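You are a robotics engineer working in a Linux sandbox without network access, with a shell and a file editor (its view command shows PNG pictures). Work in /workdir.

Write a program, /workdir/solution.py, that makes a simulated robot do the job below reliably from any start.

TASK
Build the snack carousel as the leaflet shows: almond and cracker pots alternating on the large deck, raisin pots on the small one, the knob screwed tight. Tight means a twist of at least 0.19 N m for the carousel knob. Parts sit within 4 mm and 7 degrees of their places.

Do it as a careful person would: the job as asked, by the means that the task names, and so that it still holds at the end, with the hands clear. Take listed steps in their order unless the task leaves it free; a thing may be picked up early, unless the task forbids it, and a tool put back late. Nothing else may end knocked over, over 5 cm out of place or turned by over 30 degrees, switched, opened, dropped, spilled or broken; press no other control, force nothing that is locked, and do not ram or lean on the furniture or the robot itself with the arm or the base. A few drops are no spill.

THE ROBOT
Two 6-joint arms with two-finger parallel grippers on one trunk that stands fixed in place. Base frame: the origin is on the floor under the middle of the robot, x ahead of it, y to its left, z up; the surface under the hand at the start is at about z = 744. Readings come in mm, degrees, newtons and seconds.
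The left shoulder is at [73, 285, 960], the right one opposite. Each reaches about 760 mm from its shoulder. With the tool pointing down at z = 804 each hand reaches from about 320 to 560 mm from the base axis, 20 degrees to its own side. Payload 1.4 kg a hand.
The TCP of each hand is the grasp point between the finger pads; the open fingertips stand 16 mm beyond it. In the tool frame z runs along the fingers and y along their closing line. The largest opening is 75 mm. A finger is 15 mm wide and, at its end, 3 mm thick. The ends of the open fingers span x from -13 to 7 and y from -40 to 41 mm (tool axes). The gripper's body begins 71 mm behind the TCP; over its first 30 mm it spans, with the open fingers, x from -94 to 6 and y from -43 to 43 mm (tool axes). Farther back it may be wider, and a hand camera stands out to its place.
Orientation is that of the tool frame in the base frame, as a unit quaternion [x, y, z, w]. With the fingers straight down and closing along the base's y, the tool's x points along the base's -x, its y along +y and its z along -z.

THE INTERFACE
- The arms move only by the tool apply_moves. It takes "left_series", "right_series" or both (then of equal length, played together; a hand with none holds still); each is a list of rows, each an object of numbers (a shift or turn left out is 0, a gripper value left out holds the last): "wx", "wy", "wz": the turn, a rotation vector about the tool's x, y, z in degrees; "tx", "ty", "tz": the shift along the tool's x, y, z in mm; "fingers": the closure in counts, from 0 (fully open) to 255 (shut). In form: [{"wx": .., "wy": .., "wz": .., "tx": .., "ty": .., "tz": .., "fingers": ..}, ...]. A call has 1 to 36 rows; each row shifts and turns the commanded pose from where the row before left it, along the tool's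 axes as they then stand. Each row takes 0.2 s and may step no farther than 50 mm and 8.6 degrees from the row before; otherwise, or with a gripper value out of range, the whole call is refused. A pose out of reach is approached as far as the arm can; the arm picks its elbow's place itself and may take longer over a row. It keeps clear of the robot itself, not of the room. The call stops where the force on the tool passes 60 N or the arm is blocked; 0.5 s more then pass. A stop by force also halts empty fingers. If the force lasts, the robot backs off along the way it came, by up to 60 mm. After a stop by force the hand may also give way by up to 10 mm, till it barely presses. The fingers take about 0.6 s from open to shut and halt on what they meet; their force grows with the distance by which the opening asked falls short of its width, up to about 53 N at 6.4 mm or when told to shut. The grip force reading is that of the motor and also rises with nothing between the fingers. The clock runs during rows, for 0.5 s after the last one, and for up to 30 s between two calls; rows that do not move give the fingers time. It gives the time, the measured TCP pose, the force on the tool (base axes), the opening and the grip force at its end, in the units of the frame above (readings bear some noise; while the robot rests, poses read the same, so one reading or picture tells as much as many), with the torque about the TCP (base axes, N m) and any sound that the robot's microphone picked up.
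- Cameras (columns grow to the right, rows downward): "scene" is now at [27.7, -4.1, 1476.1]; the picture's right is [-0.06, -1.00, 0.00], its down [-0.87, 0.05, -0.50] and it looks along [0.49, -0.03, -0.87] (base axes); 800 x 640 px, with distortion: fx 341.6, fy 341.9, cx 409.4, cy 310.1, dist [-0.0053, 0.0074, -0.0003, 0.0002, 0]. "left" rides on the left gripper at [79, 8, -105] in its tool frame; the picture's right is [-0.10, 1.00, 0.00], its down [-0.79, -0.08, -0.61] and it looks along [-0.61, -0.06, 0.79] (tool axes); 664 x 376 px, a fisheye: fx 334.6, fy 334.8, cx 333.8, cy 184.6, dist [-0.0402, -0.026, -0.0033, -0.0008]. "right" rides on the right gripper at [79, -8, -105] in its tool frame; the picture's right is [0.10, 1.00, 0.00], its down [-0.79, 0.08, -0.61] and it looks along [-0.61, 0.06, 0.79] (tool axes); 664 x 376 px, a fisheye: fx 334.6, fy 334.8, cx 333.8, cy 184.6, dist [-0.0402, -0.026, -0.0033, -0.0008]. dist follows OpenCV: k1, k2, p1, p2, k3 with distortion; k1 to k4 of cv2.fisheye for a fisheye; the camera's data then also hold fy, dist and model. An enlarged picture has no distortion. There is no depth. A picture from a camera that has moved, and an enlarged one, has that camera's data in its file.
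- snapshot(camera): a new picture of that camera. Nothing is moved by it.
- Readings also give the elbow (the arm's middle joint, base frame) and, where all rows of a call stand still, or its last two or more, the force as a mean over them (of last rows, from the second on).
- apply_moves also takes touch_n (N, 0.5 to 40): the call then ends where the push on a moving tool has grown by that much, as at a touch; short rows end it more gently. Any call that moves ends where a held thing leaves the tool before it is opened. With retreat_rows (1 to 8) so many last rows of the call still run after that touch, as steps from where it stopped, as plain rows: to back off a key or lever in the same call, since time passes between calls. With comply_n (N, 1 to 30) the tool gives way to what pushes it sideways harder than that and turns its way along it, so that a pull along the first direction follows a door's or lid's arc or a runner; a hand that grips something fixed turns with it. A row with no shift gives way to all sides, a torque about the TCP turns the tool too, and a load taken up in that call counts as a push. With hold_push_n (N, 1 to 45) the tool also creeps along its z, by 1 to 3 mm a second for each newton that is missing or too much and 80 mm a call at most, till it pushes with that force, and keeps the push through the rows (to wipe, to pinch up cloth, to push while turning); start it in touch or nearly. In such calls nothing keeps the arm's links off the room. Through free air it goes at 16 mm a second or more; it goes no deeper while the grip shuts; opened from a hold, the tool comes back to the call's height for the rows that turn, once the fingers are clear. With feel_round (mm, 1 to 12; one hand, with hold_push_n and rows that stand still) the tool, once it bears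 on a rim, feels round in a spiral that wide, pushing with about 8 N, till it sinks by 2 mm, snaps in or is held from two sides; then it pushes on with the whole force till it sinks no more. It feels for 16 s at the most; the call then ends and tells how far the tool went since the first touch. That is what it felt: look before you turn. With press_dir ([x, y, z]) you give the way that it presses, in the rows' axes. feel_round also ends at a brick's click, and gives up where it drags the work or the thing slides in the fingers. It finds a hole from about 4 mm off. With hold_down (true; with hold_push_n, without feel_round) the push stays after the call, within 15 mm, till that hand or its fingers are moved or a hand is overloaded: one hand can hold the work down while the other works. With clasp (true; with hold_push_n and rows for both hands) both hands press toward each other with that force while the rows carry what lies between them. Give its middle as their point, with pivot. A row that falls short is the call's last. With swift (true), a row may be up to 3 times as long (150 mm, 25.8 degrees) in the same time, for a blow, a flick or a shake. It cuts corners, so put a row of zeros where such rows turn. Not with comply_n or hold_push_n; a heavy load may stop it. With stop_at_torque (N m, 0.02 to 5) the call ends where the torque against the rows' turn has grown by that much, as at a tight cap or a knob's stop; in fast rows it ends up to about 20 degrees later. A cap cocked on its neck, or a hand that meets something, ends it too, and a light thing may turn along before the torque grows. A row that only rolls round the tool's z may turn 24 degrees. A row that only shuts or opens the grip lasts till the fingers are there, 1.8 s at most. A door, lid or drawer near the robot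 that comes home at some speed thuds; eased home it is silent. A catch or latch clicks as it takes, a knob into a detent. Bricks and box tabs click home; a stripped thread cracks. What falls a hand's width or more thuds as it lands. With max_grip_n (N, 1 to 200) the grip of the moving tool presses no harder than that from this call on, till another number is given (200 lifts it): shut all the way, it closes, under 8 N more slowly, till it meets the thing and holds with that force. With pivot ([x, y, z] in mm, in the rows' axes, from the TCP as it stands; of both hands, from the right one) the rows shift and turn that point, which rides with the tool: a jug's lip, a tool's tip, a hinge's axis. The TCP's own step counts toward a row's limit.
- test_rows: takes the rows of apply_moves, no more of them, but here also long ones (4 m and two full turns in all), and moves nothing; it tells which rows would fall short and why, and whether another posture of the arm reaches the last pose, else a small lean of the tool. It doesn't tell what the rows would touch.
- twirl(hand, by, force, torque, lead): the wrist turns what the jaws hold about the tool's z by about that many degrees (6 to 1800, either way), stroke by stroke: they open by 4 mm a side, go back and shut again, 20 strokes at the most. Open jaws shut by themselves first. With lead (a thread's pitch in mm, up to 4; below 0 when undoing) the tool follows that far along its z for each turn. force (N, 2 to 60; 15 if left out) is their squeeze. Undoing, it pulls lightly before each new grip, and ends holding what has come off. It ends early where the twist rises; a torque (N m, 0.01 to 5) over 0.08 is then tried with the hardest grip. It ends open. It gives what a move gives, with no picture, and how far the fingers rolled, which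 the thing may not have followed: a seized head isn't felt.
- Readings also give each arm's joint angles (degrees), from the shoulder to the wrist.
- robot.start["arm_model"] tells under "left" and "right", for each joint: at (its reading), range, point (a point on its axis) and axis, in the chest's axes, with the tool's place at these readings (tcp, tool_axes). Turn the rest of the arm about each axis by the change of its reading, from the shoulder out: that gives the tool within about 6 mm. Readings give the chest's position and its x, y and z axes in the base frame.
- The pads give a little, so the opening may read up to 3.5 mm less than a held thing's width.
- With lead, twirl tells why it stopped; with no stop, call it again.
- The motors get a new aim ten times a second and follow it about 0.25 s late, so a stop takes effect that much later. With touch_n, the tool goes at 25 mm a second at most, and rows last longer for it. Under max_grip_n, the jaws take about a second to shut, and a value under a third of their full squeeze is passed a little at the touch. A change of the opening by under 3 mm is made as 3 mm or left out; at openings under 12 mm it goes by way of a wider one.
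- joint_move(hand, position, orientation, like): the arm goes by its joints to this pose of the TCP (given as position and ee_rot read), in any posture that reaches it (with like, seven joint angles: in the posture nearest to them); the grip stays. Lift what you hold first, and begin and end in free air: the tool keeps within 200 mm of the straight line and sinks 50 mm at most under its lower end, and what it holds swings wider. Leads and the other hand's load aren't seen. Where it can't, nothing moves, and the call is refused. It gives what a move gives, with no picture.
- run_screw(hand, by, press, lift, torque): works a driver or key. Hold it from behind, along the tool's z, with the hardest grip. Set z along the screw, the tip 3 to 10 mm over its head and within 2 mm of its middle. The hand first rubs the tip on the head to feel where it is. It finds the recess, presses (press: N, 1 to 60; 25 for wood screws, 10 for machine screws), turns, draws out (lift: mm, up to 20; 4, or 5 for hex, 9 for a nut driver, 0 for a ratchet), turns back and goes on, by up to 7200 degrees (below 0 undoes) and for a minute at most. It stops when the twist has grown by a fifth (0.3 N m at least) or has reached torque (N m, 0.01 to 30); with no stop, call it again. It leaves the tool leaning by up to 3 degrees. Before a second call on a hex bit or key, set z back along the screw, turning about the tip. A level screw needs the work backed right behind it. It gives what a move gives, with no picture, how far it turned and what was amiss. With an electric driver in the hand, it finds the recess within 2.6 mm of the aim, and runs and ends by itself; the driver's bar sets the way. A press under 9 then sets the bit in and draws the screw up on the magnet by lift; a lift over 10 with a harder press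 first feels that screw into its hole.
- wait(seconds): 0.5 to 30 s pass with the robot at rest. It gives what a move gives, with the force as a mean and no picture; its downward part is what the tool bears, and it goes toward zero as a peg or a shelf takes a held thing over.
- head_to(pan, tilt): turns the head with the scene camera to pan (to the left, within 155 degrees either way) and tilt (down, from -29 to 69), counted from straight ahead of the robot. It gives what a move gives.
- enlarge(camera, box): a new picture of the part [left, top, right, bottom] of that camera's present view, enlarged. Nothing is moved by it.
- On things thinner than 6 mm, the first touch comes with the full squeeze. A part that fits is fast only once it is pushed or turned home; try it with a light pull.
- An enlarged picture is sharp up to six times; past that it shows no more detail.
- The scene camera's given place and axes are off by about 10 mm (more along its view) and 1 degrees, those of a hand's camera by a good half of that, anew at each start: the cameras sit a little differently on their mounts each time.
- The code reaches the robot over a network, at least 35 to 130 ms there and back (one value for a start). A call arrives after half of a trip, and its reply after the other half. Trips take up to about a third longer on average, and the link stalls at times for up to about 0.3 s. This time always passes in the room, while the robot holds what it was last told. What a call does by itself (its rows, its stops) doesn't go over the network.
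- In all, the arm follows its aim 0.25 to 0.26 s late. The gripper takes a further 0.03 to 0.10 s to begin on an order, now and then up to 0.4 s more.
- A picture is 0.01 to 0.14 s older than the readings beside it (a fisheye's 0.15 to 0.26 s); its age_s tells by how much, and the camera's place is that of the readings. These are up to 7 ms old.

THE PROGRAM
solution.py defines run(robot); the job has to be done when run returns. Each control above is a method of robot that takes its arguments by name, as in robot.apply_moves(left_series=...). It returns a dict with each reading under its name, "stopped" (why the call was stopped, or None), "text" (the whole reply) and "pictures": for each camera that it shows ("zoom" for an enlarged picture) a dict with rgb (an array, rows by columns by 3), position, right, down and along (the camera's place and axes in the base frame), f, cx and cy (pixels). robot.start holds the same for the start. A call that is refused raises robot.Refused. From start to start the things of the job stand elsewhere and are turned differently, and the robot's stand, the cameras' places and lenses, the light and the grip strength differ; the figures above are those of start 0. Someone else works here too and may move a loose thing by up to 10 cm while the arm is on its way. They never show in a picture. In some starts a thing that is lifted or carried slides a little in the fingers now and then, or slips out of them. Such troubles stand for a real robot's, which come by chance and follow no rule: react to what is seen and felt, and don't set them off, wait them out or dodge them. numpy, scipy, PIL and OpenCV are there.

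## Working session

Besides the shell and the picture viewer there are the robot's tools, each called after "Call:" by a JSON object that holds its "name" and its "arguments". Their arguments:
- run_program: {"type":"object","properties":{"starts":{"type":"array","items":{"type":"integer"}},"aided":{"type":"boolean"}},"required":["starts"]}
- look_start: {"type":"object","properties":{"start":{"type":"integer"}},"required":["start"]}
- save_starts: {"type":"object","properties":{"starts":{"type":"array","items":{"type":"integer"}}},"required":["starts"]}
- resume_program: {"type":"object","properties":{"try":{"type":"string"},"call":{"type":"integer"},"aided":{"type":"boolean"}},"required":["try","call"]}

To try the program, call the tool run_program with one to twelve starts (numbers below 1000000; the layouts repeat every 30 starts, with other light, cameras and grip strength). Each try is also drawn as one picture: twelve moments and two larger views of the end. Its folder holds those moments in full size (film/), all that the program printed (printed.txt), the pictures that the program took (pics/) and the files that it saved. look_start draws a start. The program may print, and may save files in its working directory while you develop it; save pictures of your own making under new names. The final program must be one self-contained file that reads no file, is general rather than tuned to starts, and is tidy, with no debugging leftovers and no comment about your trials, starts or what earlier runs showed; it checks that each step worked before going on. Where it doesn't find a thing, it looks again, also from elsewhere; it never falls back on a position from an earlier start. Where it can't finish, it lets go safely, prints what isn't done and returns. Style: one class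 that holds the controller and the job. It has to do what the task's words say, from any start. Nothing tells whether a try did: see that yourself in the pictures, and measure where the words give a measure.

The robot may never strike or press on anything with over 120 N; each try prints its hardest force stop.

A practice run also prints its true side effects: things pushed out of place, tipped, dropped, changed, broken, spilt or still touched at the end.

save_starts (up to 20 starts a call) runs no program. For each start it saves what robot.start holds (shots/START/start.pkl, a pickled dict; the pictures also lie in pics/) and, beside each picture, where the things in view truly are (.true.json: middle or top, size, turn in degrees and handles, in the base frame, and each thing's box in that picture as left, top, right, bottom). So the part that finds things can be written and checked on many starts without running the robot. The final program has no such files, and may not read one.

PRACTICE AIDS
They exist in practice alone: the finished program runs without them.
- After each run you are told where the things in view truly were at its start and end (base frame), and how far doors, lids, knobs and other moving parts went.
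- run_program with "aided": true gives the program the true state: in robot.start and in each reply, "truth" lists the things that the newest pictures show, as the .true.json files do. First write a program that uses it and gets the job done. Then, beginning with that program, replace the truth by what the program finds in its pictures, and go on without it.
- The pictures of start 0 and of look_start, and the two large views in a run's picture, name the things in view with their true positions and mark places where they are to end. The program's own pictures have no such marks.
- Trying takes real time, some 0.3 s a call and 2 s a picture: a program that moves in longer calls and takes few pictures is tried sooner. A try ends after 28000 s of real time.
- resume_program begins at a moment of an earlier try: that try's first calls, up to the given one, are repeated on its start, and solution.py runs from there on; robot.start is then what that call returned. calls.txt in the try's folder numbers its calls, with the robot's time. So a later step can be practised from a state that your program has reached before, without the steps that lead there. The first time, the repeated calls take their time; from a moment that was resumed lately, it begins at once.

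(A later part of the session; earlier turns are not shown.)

View /workdir/m.png

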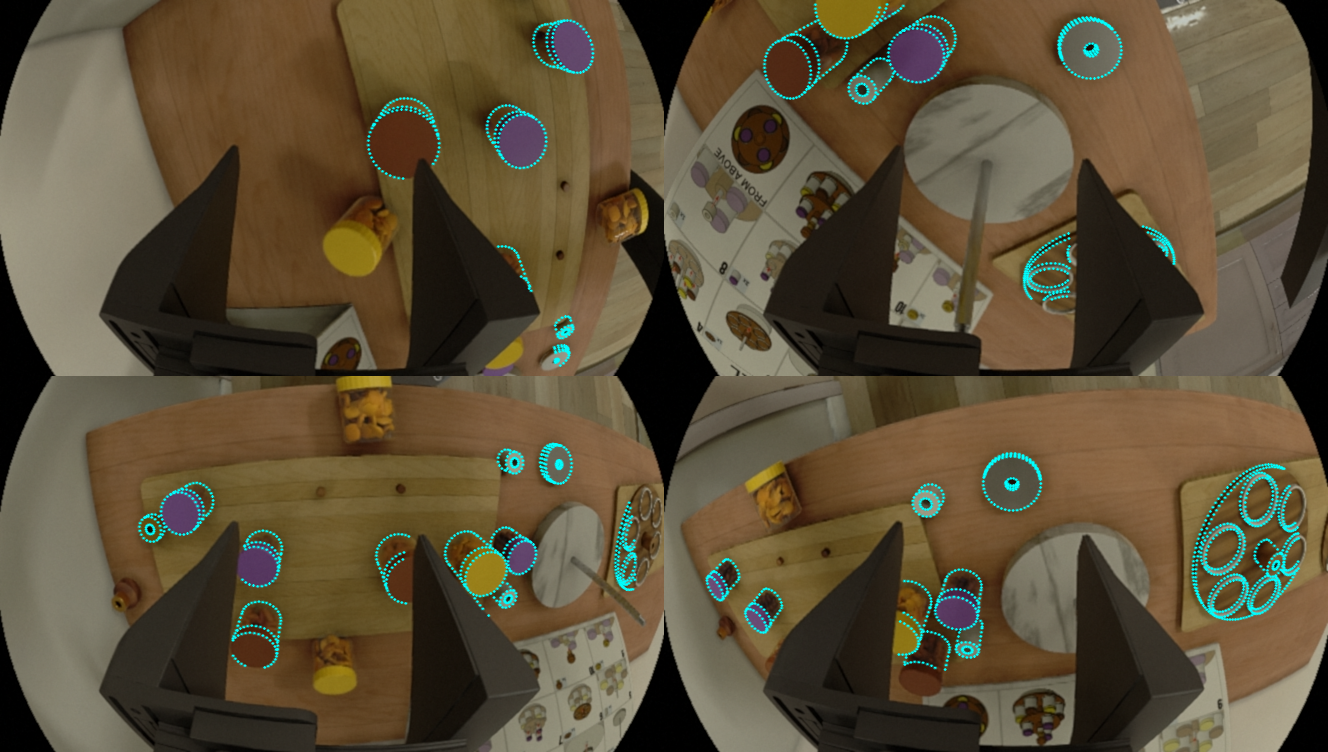

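```bash
cd /workdir && wc -l src/*.py && cat src/w_job.py | head -520
```

```text
   285 src/a_kin.py
   211 src/b_shapes.py
   249 src/c_view.py
   142 src/d_estimate.py
   298 src/e_plan.py
   189 src/f_find.py
   269 src/g_room.py
   689 src/w_job.py
    15 src/x1.py
    11 src/x10.py
    21 src/x2.py
    26 src/x3.py
    32 src/x4.py
    18 src/x5.py
    72 src/x6.py
     1 src/x7.py
    14 src/x8.py
     2 src/x9.py
     2 src/x_19.py
    33 src/x_common.py
    51 src/x_rec.py
    24 src/x_view.py
  2654 total
# --------------------------------------------------------------------- job

PARKED = np.array([-15, -38, 92, 80, 90, 0.0])
BIAS_LIMITS = np.array([0.5, 0.8, 0.8, 3, 1.5, 1.5])
# Where to try a hole, outward and to the side, in steps. A part that lands on a rim slides outward by itself.
PECKS = np.array([(-0.4, 0), (-0.4, 0), (-1.5, 0), (-0.6, 1), (-0.6, -1), (1, 0), (-2, 1), (-2, -1)])
GRIP_FORCES = {"large deck": 45, "small deck": 40, "bearing": 30, "knob": 40}
PITCH = 1.5
TIGHT = 0.19  # N m
TWIST_DOUBT = 0.14  # By how many N m the joints' friction may overstate a twist.
HOLD_DOWN = 22  # Newtons on the knob that keep the foot from turning along.


def wrapped(degrees, period=360):
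    return (degrees + period / 2) % period - period / 2


@contextlib.contextmanager
def attempting(step):
    try:
        yield
    except Trouble as trouble:
        print(f"Trouble ({step}): {trouble}")


def bearing_of(vector):
    return np.degrees(np.arctan2(vector[..., 1], vector[..., 0]))


class CarouselBuilder:
    """Holds the robot's controller and builds the carousel with it."""

    def __init__(self, robot):
        self.robot = robot
        self.left, self.right = self.arms = [Arm(side, robot.start) for side in ("left", "right")]
        self.scene = None
        self.random = np.random.default_rng(0)

    # ---- moving

    def call(self, control, **arguments):
        try:
            reply = getattr(self.robot, control)(**arguments)
        except self.robot.Refused as refusal:
            raise Trouble(refusal) from refusal
        for arm in self.arms:
            if arm.side + "_position" in reply:
                arm.read(reply)
        return reply

    def play(self, arm, commands, opening=None, **options):
        """Runs a row for each commanded pose, or several where it lies too far from the last."""
        poses = [pose for a, b in zip([arm.command, *commands], commands) for pose in line_of_poses(a, b, 49, 8.5)]
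        for first in range(0, len(poses), 36):
            some = poses[first:first + 36]
            steps = difference(np.linalg.solve([arm.command, *some[:-1]], some), np.eye(4)).round(4).tolist()
            rows = [dict(zip(("tx", "ty", "tz", "wx", "wy", "wz"), step)) for step in steps]
            if opening is not None:
                rows[0]["fingers"] = round(255 * (1 - min(opening, 75) / 75))
            reply = self.call("apply_moves", **{arm.side + "_series": rows}, **options)
            arm.command, arm.drift = some[-1], arm.drift + 1
            if stopped := reply["stopped"] or next((reply[key] for key in reply if "out of reach" in key), None):
                self.anchor(arm, arm.reading)
                raise Trouble(stopped)

    def anchor(self, arm, command):
        """Names the commanded pose outright: after a stop or very many rows it is only roughly known."""
        arm.command, arm.drift = command, np.inf
        with contextlib.suppress(Trouble):
            self.call("joint_move", hand=arm.side, position=command[:3, 3].tolist(), like=np.insert(arm.angles, 2, 0).tolist(),
                      orientation=Rotation.from_matrix(command[:3, :3]).as_quat().tolist())
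            arm.drift = 0

    def steer(self, arm, tools, touching=False, press=0, **options):
        """Takes the tool through these poses. In free air, half of what it misses by is made up in the next move."""
        commands, expected = arm.commands(tools, press)
        self.play(arm, commands, **options)
        if not touching:
            arm.bias = np.clip(arm.bias + 0.5 * (expected - arm.angles), -BIAS_LIMITS, BIAS_LIMITS)
        self.robot.misses.append((touching, len(tools), *difference(arm.tool, tools[-1]), *(arm.angles - expected), len(self.robot.log) - 1, arm.load))  #D

    def glide(self, arm, tool, step=10, **options):
        start = arm.tool
        self.steer(arm, paced(np.array([start, *line_of_poses(start, tool, step, 5)]), step, 5), **options)

    def settle(self, arm, tool, tolerance, rounds=4):
        for _ in range(rounds):
            if norm((arm.tool - tool)[:3, 3] * [1, 1, 0.6]) < tolerance:
                break
            self.steer(arm, [tool])

    def set_fingers(self, arm, opening, rows=3, **options):
        self.play(arm, [arm.command] * rows, opening, **options)

    def room(self, arm=None):
        """What this arm has to avoid. While parts are missing, anything may stand anywhere on the table."""
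        scene, holder = self.scene, self.holder
        unknown = [(frame(pos=[500, 0, TABLE]), np.array([900, 900, 70]))] if scene.missing() and not holder else []
        if arm is None:
            return Room(scene.parts, scene.furniture, unknown)
        other = self.other(arm)
        (middles,), radii = arm_balls(other, other.joints[None], hand_balls(other, other.width))
        return Room(scene.parts + ([other.carried] if other.held else []), scene.furniture, unknown, (middles, radii))

    def other(self, arm):
        return self.left if arm is self.right else self.right

    @property
    def holder(self):
        return next((arm for arm in self.arms if arm.held), None)

    def balls(self, arm, opening=None):
        balls = hand_balls(arm, arm.width if opening is None else opening)
        return np.vstack([balls, load_balls(arm.held)]) if arm.held else balls

    def travel(self, arm, joints, opening=None, margin=0):
        path = route(arm, self.room(arm), self.balls(arm, opening) + [0, 0, 0, margin], joints)
        if path is None:
            raise Trouble("there is no clear way for the arm")
        if arm.drift > 40:
            self.anchor(arm, arm.command)
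        self.steer(arm, paced(arm.chain(path)[0], 20 if arm.held else 40, 7.3), opening=opening)

    def staging(self, arm, tool, direction, least, opening=None):
        """The nearest pose along this direction at which the hand is well clear of everything."""
        tools = shifted(tool, np.arange(least, least + 100, 10)[:, None] * direction)
        joints, leeway = arm.solve(tools)
        clearance = self.room().clearance(arm, joints, self.balls(arm, opening))
        return tools[np.argmax(np.minimum(clearance, 14) - 100 * np.cumsum(leeway < -1))]

    def come_to(self, arm, tool, direction, least, opening=None):
        self.travel(arm, arm.solve(self.staging(arm, tool, direction, least, opening)[None])[0][0], opening)

    def park(self, but=None):
        for arm in self.arms:
            if arm is not but and norm(arm.joints - PARKED) > 12:
                self.travel(arm, PARKED)

    def clear_view(self):
        self.glide(self.left, frame(spin([0, 1, 0], 180), [230, 330, 990]), 30)
        for arm in self.right, self.left:
            self.steer(arm, paced(arm.chain(np.linspace(arm.joints, PARKED, 40))[0], 40, 7.3))

    # ---- looking

    def overhead_view(self):
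        wide = View(self.robot.start["pictures"]["scene"])
        size = (wide.focal[0] * np.array([0.68, 0.544])).astype(int)
        corners = [np.clip(wide.middle + wide.focal * [x, y] - size / 2, 0, wide.size - size).astype(int)
                   for x, y in ((-0.62, 0.05), (0, 0.04), (0.62, 0.05))]
        return overhead([self.call("enlarge", camera="scene", box=np.r_[corner, corner + size].tolist())["pictures"]["zoom"]
                         for corner in corners])

    def hand_view(self, arm, zoom_at=None):
        self.call("wait", seconds=0.5)
        if zoom_at is None:
            picture = self.call("snapshot", camera=arm.side)["pictures"][arm.side]
        else:
            wide = View(self.robot.start["pictures"][arm.side])
            corner = np.clip(wide.project(zoom_at, arm.tool @ arm.lens) - 150, [60, 0], wide.size - [360, 300]).astype(int)
            picture = self.call("enlarge", camera=arm.side, box=np.r_[corner, corner + 300].tolist())["pictures"]["zoom"]
        view = View(picture, arm)
        view.pose = arm.camera(view)[0]
        view.block_fingers()
        view.n = len(self.robot.log) - 1  #D
        return view

    def tour(self, arm, points, count, leans=(-25, 40), margin=0):
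        """Views of these points from the hand's camera in different postures."""
        self.park(but=arm)
        pattern, views = View(self.robot.start["pictures"][arm.side], arm), []
        pattern.opening = 75
        pattern.block_fingers()
        for joints in outlooks(arm, self.room(arm), pattern, points, count, leans, self.random):
            with contextlib.suppress(Trouble):
                self.travel(arm, joints, 75, margin)
                views.append(self.hand_view(arm))
        return views

    def side_of_table(self, arm):
        """Points all over the part of the table that this arm works on."""
        ys = slice(-580, 61, 40) if arm is self.right else slice(0, 581, 40)
        return carry(self.scene.furniture.pose, np.mgrid[-180:181:40, ys, 25:26].reshape(3, -1).T)

    def survey(self, pan, tilt):
        """Finds the parts, their size and each arm's errors, from pictures taken in many postures."""
        self.call("head_to", pan=pan, tilt=tilt)
        self.clear_view()
        views = [self.overhead_view()]
        scene = self.scene = Scene(views[0])
        post = np.array([scene.foot.on_axis(height) for height in range(0, 200, 20)])
        for arm, count in (self.left, 4), (self.right, 8):
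            own = self.tour(arm, self.side_of_table(arm), count, margin=20) + self.tour(arm, post, 3, (35, 55), 20)
            arm.mount = fit_mount(own, arm.mount)[0]
            scene.estimate.enter(arm, Arm.SPREAD)
            for view in own:
                view.block_fingers()
            for _ in range(2):
                views += [view for view in sorted(own, key=lambda view: abs(view.angles[5]))
                          if view not in views and scene.observe(view, reaches=(5, 3, 2, 2), search=True)]
            print('calib', len(own), len(views), scene.scale)  #D
        views[0].pose = scene.head.pose
        scene.furniture = Furniture(views[0], scene.foot)
        for pot in [part for part in scene.loose if part.kind in POTS]:
            scene.drop(pot)
        scene.last_seen.clear()
        for part in scene.search(views):
            scene.drop(part)
        scene.restart(self.arms, views)
        self.hunt(views)

    def hunt(self, views):
        """Searches for the missing parts: round where they were last seen, then everywhere, then at doubtful finds."""
        scene = self.scene
        for reach, count in (120, 4), (999, 7), (60, 3):
            for arm in self.arms:
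                kinds = [kind for kind in scene.missing() if (kind in DECKS) == (arm is self.left)]
                places = np.reshape([scene.last_seen[kind] for kind in kinds if kind in scene.last_seen], (-1, 3))
                points = level_grid(TABLE + 25, 30).reshape(-1, 3)
                points = points[cdist(points[:, :2], places[:, :2]).min(1, initial=999) < reach]
                if kinds:
                    points = points if reach < 999 and len(points) else self.side_of_table(arm)
                    views += [view for view in self.tour(arm, points, count + len(places)) if scene.observe(view, search=True)]
            doubtful = scene.search(views) if scene.missing() else []
            if not scene.missing() and (reach < 999 or not doubtful):
                return
            for part in doubtful if count > 3 else ():
                scene.drop(part)

    def head_view(self):
        """Takes a view from overhead and corrects the scene by it."""
        scene, view = self.scene, self.overhead_view()
        view.carrier, view.pose = scene.head, scene.head.pose
        scene.follow_carousel(view)
        scene.observe(view)
        return view

    def look_again(self):
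        """Checks where everything is, and searches for what is not there."""
        view = self.head_view()
        for part in self.scene.lost(view, self.scene.loose):
            self.scene.drop(part)
        self.hunt([view])

    def look(self, arm):
        """Takes a view from an empty hand, and forgets the loose parts that it shows to be gone."""
        view = self.hand_view(arm)
        if self.scene.observe(view, search=True):
            for part in self.scene.lost(view, self.scene.loose):
                print('   lost', part.kind, part.middle)  #D
                self.scene.drop(part)
        return view

    def confirm(self, arm, part, seat):
        """Checks, if need be from several sides, that a part that was let go sits at its seat."""
        scene, views = self.scene, [self.look(arm)]
        for bar in 0.6, 0.45:
            found = [Edges.of(view, part, 3, scene.parts) for view in views]
            off = norm(part.pose[:3, 3] - seat().pose[:3, 3])
            print('   sits %.2f off %.1f tilt %.1f' % (support(found), off, part.tilt))  #D
            if support(found) > bar and off < 4 and part.tilt < 6:
                return
            if len(views) == 1:
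                scene.estimate.loosen(part, [1, 1, 1, 2, 2, 4])
                points = np.vstack(list(part.rims()))
                views += [view for view in self.tour(arm, points, 3, (0, 45)) if scene.observe(view, search=True)]
        scene.drop(part)
        raise Trouble(f"the {part.kind} does not sit at its place")

    def watch(self, arm):
        """Views of what this arm holds, from the other hand's camera."""
        watcher, part, views = self.other(arm), arm.carried, []
        room = self.room(watcher)
        middles, radii = room.balls
        for joints in vantages(watcher, room, part, arm.tool[:3, 1], 1 if part.kind in POTS else 2):
            with contextlib.suppress(Trouble):
                self.travel(watcher, joints, 75, 10)
            if norm(watcher.joints - joints) < 15:
                views.append(view := self.hand_view(watcher, part.middle - 25 * UP))
                nearer = norm(middles - view.eye) < norm(part.middle - view.eye)
                view.block_balls(middles[nearer], radii[nearer] + 2)
        self.park(but=arm)
        return views

    def check_hold(self, arm, watched):
        """Measures where the held part is against the others; if watched, also with the other hand's camera."""
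        scene, estimate = self.scene, self.scene.estimate
        own = self.hand_view(arm, arm.carried.middle if watched and arm.held.kind in (*WASHERS, "knob") else None)
        views = [*(self.watch(arm) if watched else []), own]
        if not any([scene.observe(view, [arm.carried], search=True) for view in views]) and watched:
            raise Trouble("the carousel is not where it was")
        for view in views:
            view.pose, view.slopes = view.carrier.camera(view)
        part = find_slide(arm.carried, arm.tool, views, scene.parts)
        modes = np.diag([1.5, 0.4, 1.5, 0.8, 3, 0.8]) @ np.kron(np.eye(2), arm.tool[:3, :3].T)
        estimate.enter_held(part, own, np.vstack([modes, np.r_[0, 0, 0, 4 * part.axis]]))
        seen = [estimate.observe(view, [part], scene.parts, (5, 3, 2, 2), search=True) for view in views]
        self.robot.held(self, views, part, arm, seen)  #D
        estimate.forget(part)
        if any(seen):
            arm.held = part.at(inverse(arm.tool) @ part.pose)

    # ---- handling

    def take(self, arm, part, grip):
        scene, opening = self.scene, opening_for(part, 6)
        self.park(but=arm)
        self.come_to(arm, part.pose @ grip, way_out(part.pose @ grip), 40, opening)
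        scene.estimate.loosen(part, [2, 2, 0, 0, 0, 0])
        missing = scene.missing()
        edges = Edges.of(self.look(arm), part, 3, scene.parts)
        if part in scene.loose and edges.share_in_view > 0.3 and support([edges]) < 0.42:
            scene.drop(part)
        if scene.missing() != missing:
            raise Trouble("something is not where it was")
        tool = part.pose @ grip
        self.glide(arm, shifted(tool, 22 * way_out(tool)))
        self.glide(arm, tool, 6)
        self.settle(arm, tool, 1.2, 2)
        self.set_fingers(arm, 0, 7, max_grip_n=GRIP_FORCES.get(part.kind, 22))
        print('  closed %.1f/%.1f' % (arm.width, part.girth), difference(arm.tool, tool)[:3])  #D
        scene.drop(part)
        if not arm.spans(part):
            raise Trouble(f"the fingers missed the {part.kind}")
        held = part.at(inverse(arm.tool) @ part.pose)
        pinch = held.on_axis(grip[2, 3])
        arm.held = held.at(shifted(turn_about(pinch, aligning(held.axis, held.axis * [1, 0, 1])) @ held.pose, pinch * [0, -1, 0]))
        self.glide(arm, self.staging(arm, arm.tool, UP, 22))

    def hover(self, arm, base, goal, entry):
        """Brings the held part over its goal and measures both anew. Gives the tool's pose for the goal, and
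        how far short of that it has to let go."""
        goal_on_base = inverse(base.pose) @ goal.pose
        for _ in range(3):
            held = arm.held
            costs, short = setting_costs(arm, self.room(), goal, inverse(held.pose)[None], entry)
            if np.isinf(costs.min()):
                raise Trouble(f"the {goal.kind} cannot be set there as it is held")
            relative = goal_on_base @ frame(spin(UP, AROUND[costs.argmin()]))
            tool = base.pose @ relative @ inverse(held.pose)
            self.come_to(arm, tool, UP, entry + 20)
            self.glide(arm, shifted(tool, (entry + 18) * UP))
            self.check_hold(arm, base is not goal)
            if angle_between(held.axis, arm.held.axis) < 8:
                break
        return base.pose @ relative @ inverse(arm.held.pose), short.flat[costs.argmin()]

    def let_go(self, arm, direction):
        arm.held = None
        self.steer(arm, [arm.tool] * 4, touching=True)
        self.set_fingers(arm, arm.width + 11)
        self.glide(arm, self.staging(arm, arm.tool, direction, 30))

    def set_down(self, arm, stop):
        tool, _ = self.hover(arm, stop, stop, 0)
        self.glide(arm, shifted(tool, -UP), 4, touching=True)
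        self.scene.loose.append(stop)
        self.scene.enter(stop, 3)
        self.let_go(arm, way_out(tool))
        self.look(arm)
        if stop not in self.scene.loose:
            raise Trouble(f"the {stop.kind} did not stay where it was set down")

    def put_away(self, arm):
        """Sets the held part down wherever that is easiest."""
        stops, room = self.scene.stops(arm.held.kind), self.room()
        costs = [taking_costs(arm, room, stop, inverse(arm.held.pose)[None]).min() + stop.tilt / 20 for stop in stops]
        if not np.isfinite(costs).any():
            raise Trouble(f"there is no place to set the {arm.held.kind} down")
        self.set_down(arm, stops[np.argmin(costs)])

    def move_aside(self, parts):
        """Sets one of these parts down at a free spot: the first one that can be taken."""
        for part in parts:
            stops = self.scene.stops(part.kind)
            if way := stops and Planner(self.arms, self.room(), stops).best([part]):
                self.take(*way[:3])
                return self.set_down(way[0], way[3])
        raise Trouble("what is in the way cannot be moved")

    def fetch(self, seat, entry):
        """Gets a part into a hand so that it can go to this seat. Gives the arm."""
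        scene = self.scene

        def plan(parts, without=()):
            room = Room([part for part in scene.parts if part not in without], scene.furniture)
            return Planner(self.arms, room, scene.stops(seat.kind), seat, entry).best(parts)

        for _ in range(7):
            parts = [part for part in scene.loose if part.kind == seat.kind]
            parts = [part for part in parts if part in scene.in_the_sweep()] or parts
            if not parts:
                raise Trouble(f"no {seat.kind} is in sight")
            if way := plan(parts):
                arm, part, grip, target = way
                self.take(arm, part, grip)
                if target is seat:
                    return arm
                self.set_down(arm, target)
                continue
            others = [other for other in scene.loose if other not in parts and other.kind not in DECKS]
            others = sorted(others, key=lambda other: min(other.distance(part.middle) for part in parts))[:4]
            if not plan(parts, others):
                break
            self.move_aside(sorted(others, key=lambda other: not plan(parts, [other])))
        raise Trouble(f"no grip on the {seat.kind} suits its seat")

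    def peck(self, arm, rim, offset, touching=False):
        """Lowers the held part toward a rim and past it. Gives where it has got to, counted from the rim."""
        above = shifted(rim, offset + 4 * UP)
        self.glide(arm, above, 4, touching=touching)
        if not touching:
            self.settle(arm, above, 1.0)
        self.glide(arm, shifted(rim, offset - 9 * UP), 3, touching=True)
        print('   peck', offset[:2], (arm.tool - rim)[:3] @ arm.held.pose[:, 3])  #D
        return (arm.tool - rim)[:3] @ arm.held.pose[:, 3]

    def insert(self, arm, rim, enough, pecks, touching=False):
        """Lowers the held part at least so far past a rim, and tries beside it when it lands on the rim.
        Gives the tool's pose at the rim's height where it went in, or None."""
        outward = unit((rim[:3, 3] - arm.kinematics.base) * [1, 1, 0])
        for offset in pecks @ [outward, np.cross(UP, outward)]:
            miss = self.peck(arm, rim, offset, touching)
            if miss[2] < -enough:
                return shifted(rim, miss * [1, 1, 0])
        return None

    def feel_in(self, arm):
        self.steer(arm, [arm.tool], touching=True)
        try:
            self.play(arm, [arm.command] * 3, hold_push_n=5, feel_round=2.5, press_dir=(-arm.tool[2, :3]).tolist())
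        finally:
            self.anchor(arm, arm.reading)

    def slide_down(self, arm, shoulder, height):
        """Takes the held part from the stud over the post's shoulder, and on until the tool is at this height."""
        if self.insert(arm, shoulder, 3.5, PECKS, touching=True) is None:
            with contextlib.suppress(Trouble):
                self.feel_in(arm)
            print('   felt', (arm.tool - shoulder)[:3, 3])  #D
            if arm.tool[2, 3] > shoulder[2, 3] - 4:
                raise Trouble(f"the {arm.held.kind} did not go over the post")
        end, way = frame(shoulder[:3, :3], [*arm.tool[:2, 3], height]), arm.tool[2, 3] - height
        for rest in np.linspace(way, 0, 2 + int(abs(way) / 25))[1:]:
            self.glide(arm, shifted(end, rest * UP), 7, touching=True)
            print('   slide', (arm.tool - shifted(end, rest * UP))[:3, 3], arm.force)  #D
            if arm.tool[2, 3] > height + rest + 15:
                break

    # ---- the steps

    def thread(self, kind):
        """Puts a part on the post."""
        scene, foot = self.scene, self.scene.foot
        while kind == "large deck" and not self.holder and scene.in_the_sweep():
            self.move_aside(scene.in_the_sweep())
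        seat = scene.next_seat(kind)
        entry, stud = foot.top[2] - seat.pose[2, 3], foot.height - foot.drums[1, 3]
        arm = self.holder or self.fetch(seat, entry)
        tool, short = self.hover(arm, foot, scene.next_seat(kind), entry)
        rim = self.insert(arm, shifted(tool, entry * UP), 3.5, 2 * PECKS)
        scene.estimate.loosen_together(scene.carousel, 0.5, 0)
        if rim is None:
            raise Trouble(f"the {kind} did not go over the stud")
        self.slide_down(arm, shifted(rim, -stud * UP), tool[2, 3] + short)
        part = scene.next_seat(kind)
        part.pose[:3, :3] = spin(UP, bearing_of(arm.carried.pose[:3, 0]))
        on_foot = inverse(foot.pose) @ part.pose
        scene.stack.append(part)
        scene.estimate.enter(part, [0.3, 0.3, 0.4, 0.2, 0.2, 6 * (kind in DECKS)])
        scene.estimate.loosen_together(scene.carousel, 0.7, 0)
        self.let_go(arm, UP)
        self.confirm(arm, part, lambda: part.at(foot.pose @ on_foot))

    def ring_angles(self, deck):
        """For each of a deck's rings, how far round it is from the handiest place."""
        handy = bearing_of(self.right.kinematics.base - deck.middle)
        return wrapped(bearing_of(deck.drums[2:, :3] @ deck.pose[:3, :3].T) - handy)

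    def turn_deck(self, arm, deck, degrees):
        """Turns a deck by the held pot that stands in one of its rings, as far as the arm can."""
        scene, start = self.scene, arm.tool
        riders, pot, shares = scene.riders(deck), arm.carried.middle, np.linspace(-0.3, 1, 9)
        paths, costs = [np.tile(start, (len(shares), 1, 1))], np.zeros(len(shares))
        for angle in np.linspace(0, degrees, 2 + int(abs(degrees) / 5))[1:]:
            motion = turn_about(deck.middle, spin(UP, angle))
            tools = motion @ turn_about(pot, spin(UP, (shares - 1) * angle)) @ start
            room = Room([part.at(motion @ part.pose) if part in riders else part for part in scene.parts], scene.furniture)
            strains = np.maximum(costs, strain(arm, room, hand_balls(arm, arm.width + 10), tools, shifted(tools, 30 * UP)))
            if strains.min() > 6:
                break
            paths, costs = [*paths, tools], strains
        if len(paths) > 1:
            self.steer(arm, paced(np.array(paths)[:, costs.argmin()], 6, 6), touching=True)
            turned = bearing_of(arm.carried.middle - deck.middle) - bearing_of(pot - deck.middle)
            for part in riders:
                part.pose = turn_about(deck.middle, spin(UP, turned)) @ part.pose
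            print('   turn %.0f of %.0f share %.1f' % (wrapped(turned), degrees, shares[costs.argmin()]), (arm.tool - paths[-1][costs.argmin()])[:3, 3])  #D

    def place_pot(self):
        """Puts a pot into the handiest free ring of the top deck, and turns the deck on for the next one."""
        scene, deck = self.scene, self.scene.stack[-1]
        ring = min(scene.free_rings(deck), key=lambda ring: abs(self.ring_angles(deck)[ring]))
        entry = deck.drums[2, 3] - deck.drums[2, 2]
        arm = self.holder or self.fetch(scene.ring_seat(deck, ring), entry)
        scene.estimate.loosen_together(scene.riders(deck), 0, 2)
        tool, _ = self.hover(arm, deck, scene.ring_seat(deck, ring), entry)
        if self.insert(arm, shifted(tool, entry * UP), 0.6 * entry, 2 * PECKS[:5]) is None:
            raise Trouble("the pot did not go into its ring")
        angles, others = self.ring_angles(deck), [other for other in scene.free_rings(deck) if other != ring]
        if others:
            self.turn_deck(arm, deck, -min(angles[others], key=abs) * 0.8)
        elif deck.kind == "small deck":
            self.turn_deck(arm, deck, wrapped(self.ring_angles(scene.stack[2])[1] - angles[0], 120))
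        pot = scene.ring_seat(deck, ring)
        scene.pots.append(pot)
        scene.estimate.enter(pot, [1, 1, 1, 2, 2, 0])
        scene.estimate.loosen_together(scene.carousel, 0.5, 0)
        scene.estimate.loosen_together(scene.riders(deck), 0, 4)
        self.let_go(arm, UP)
```

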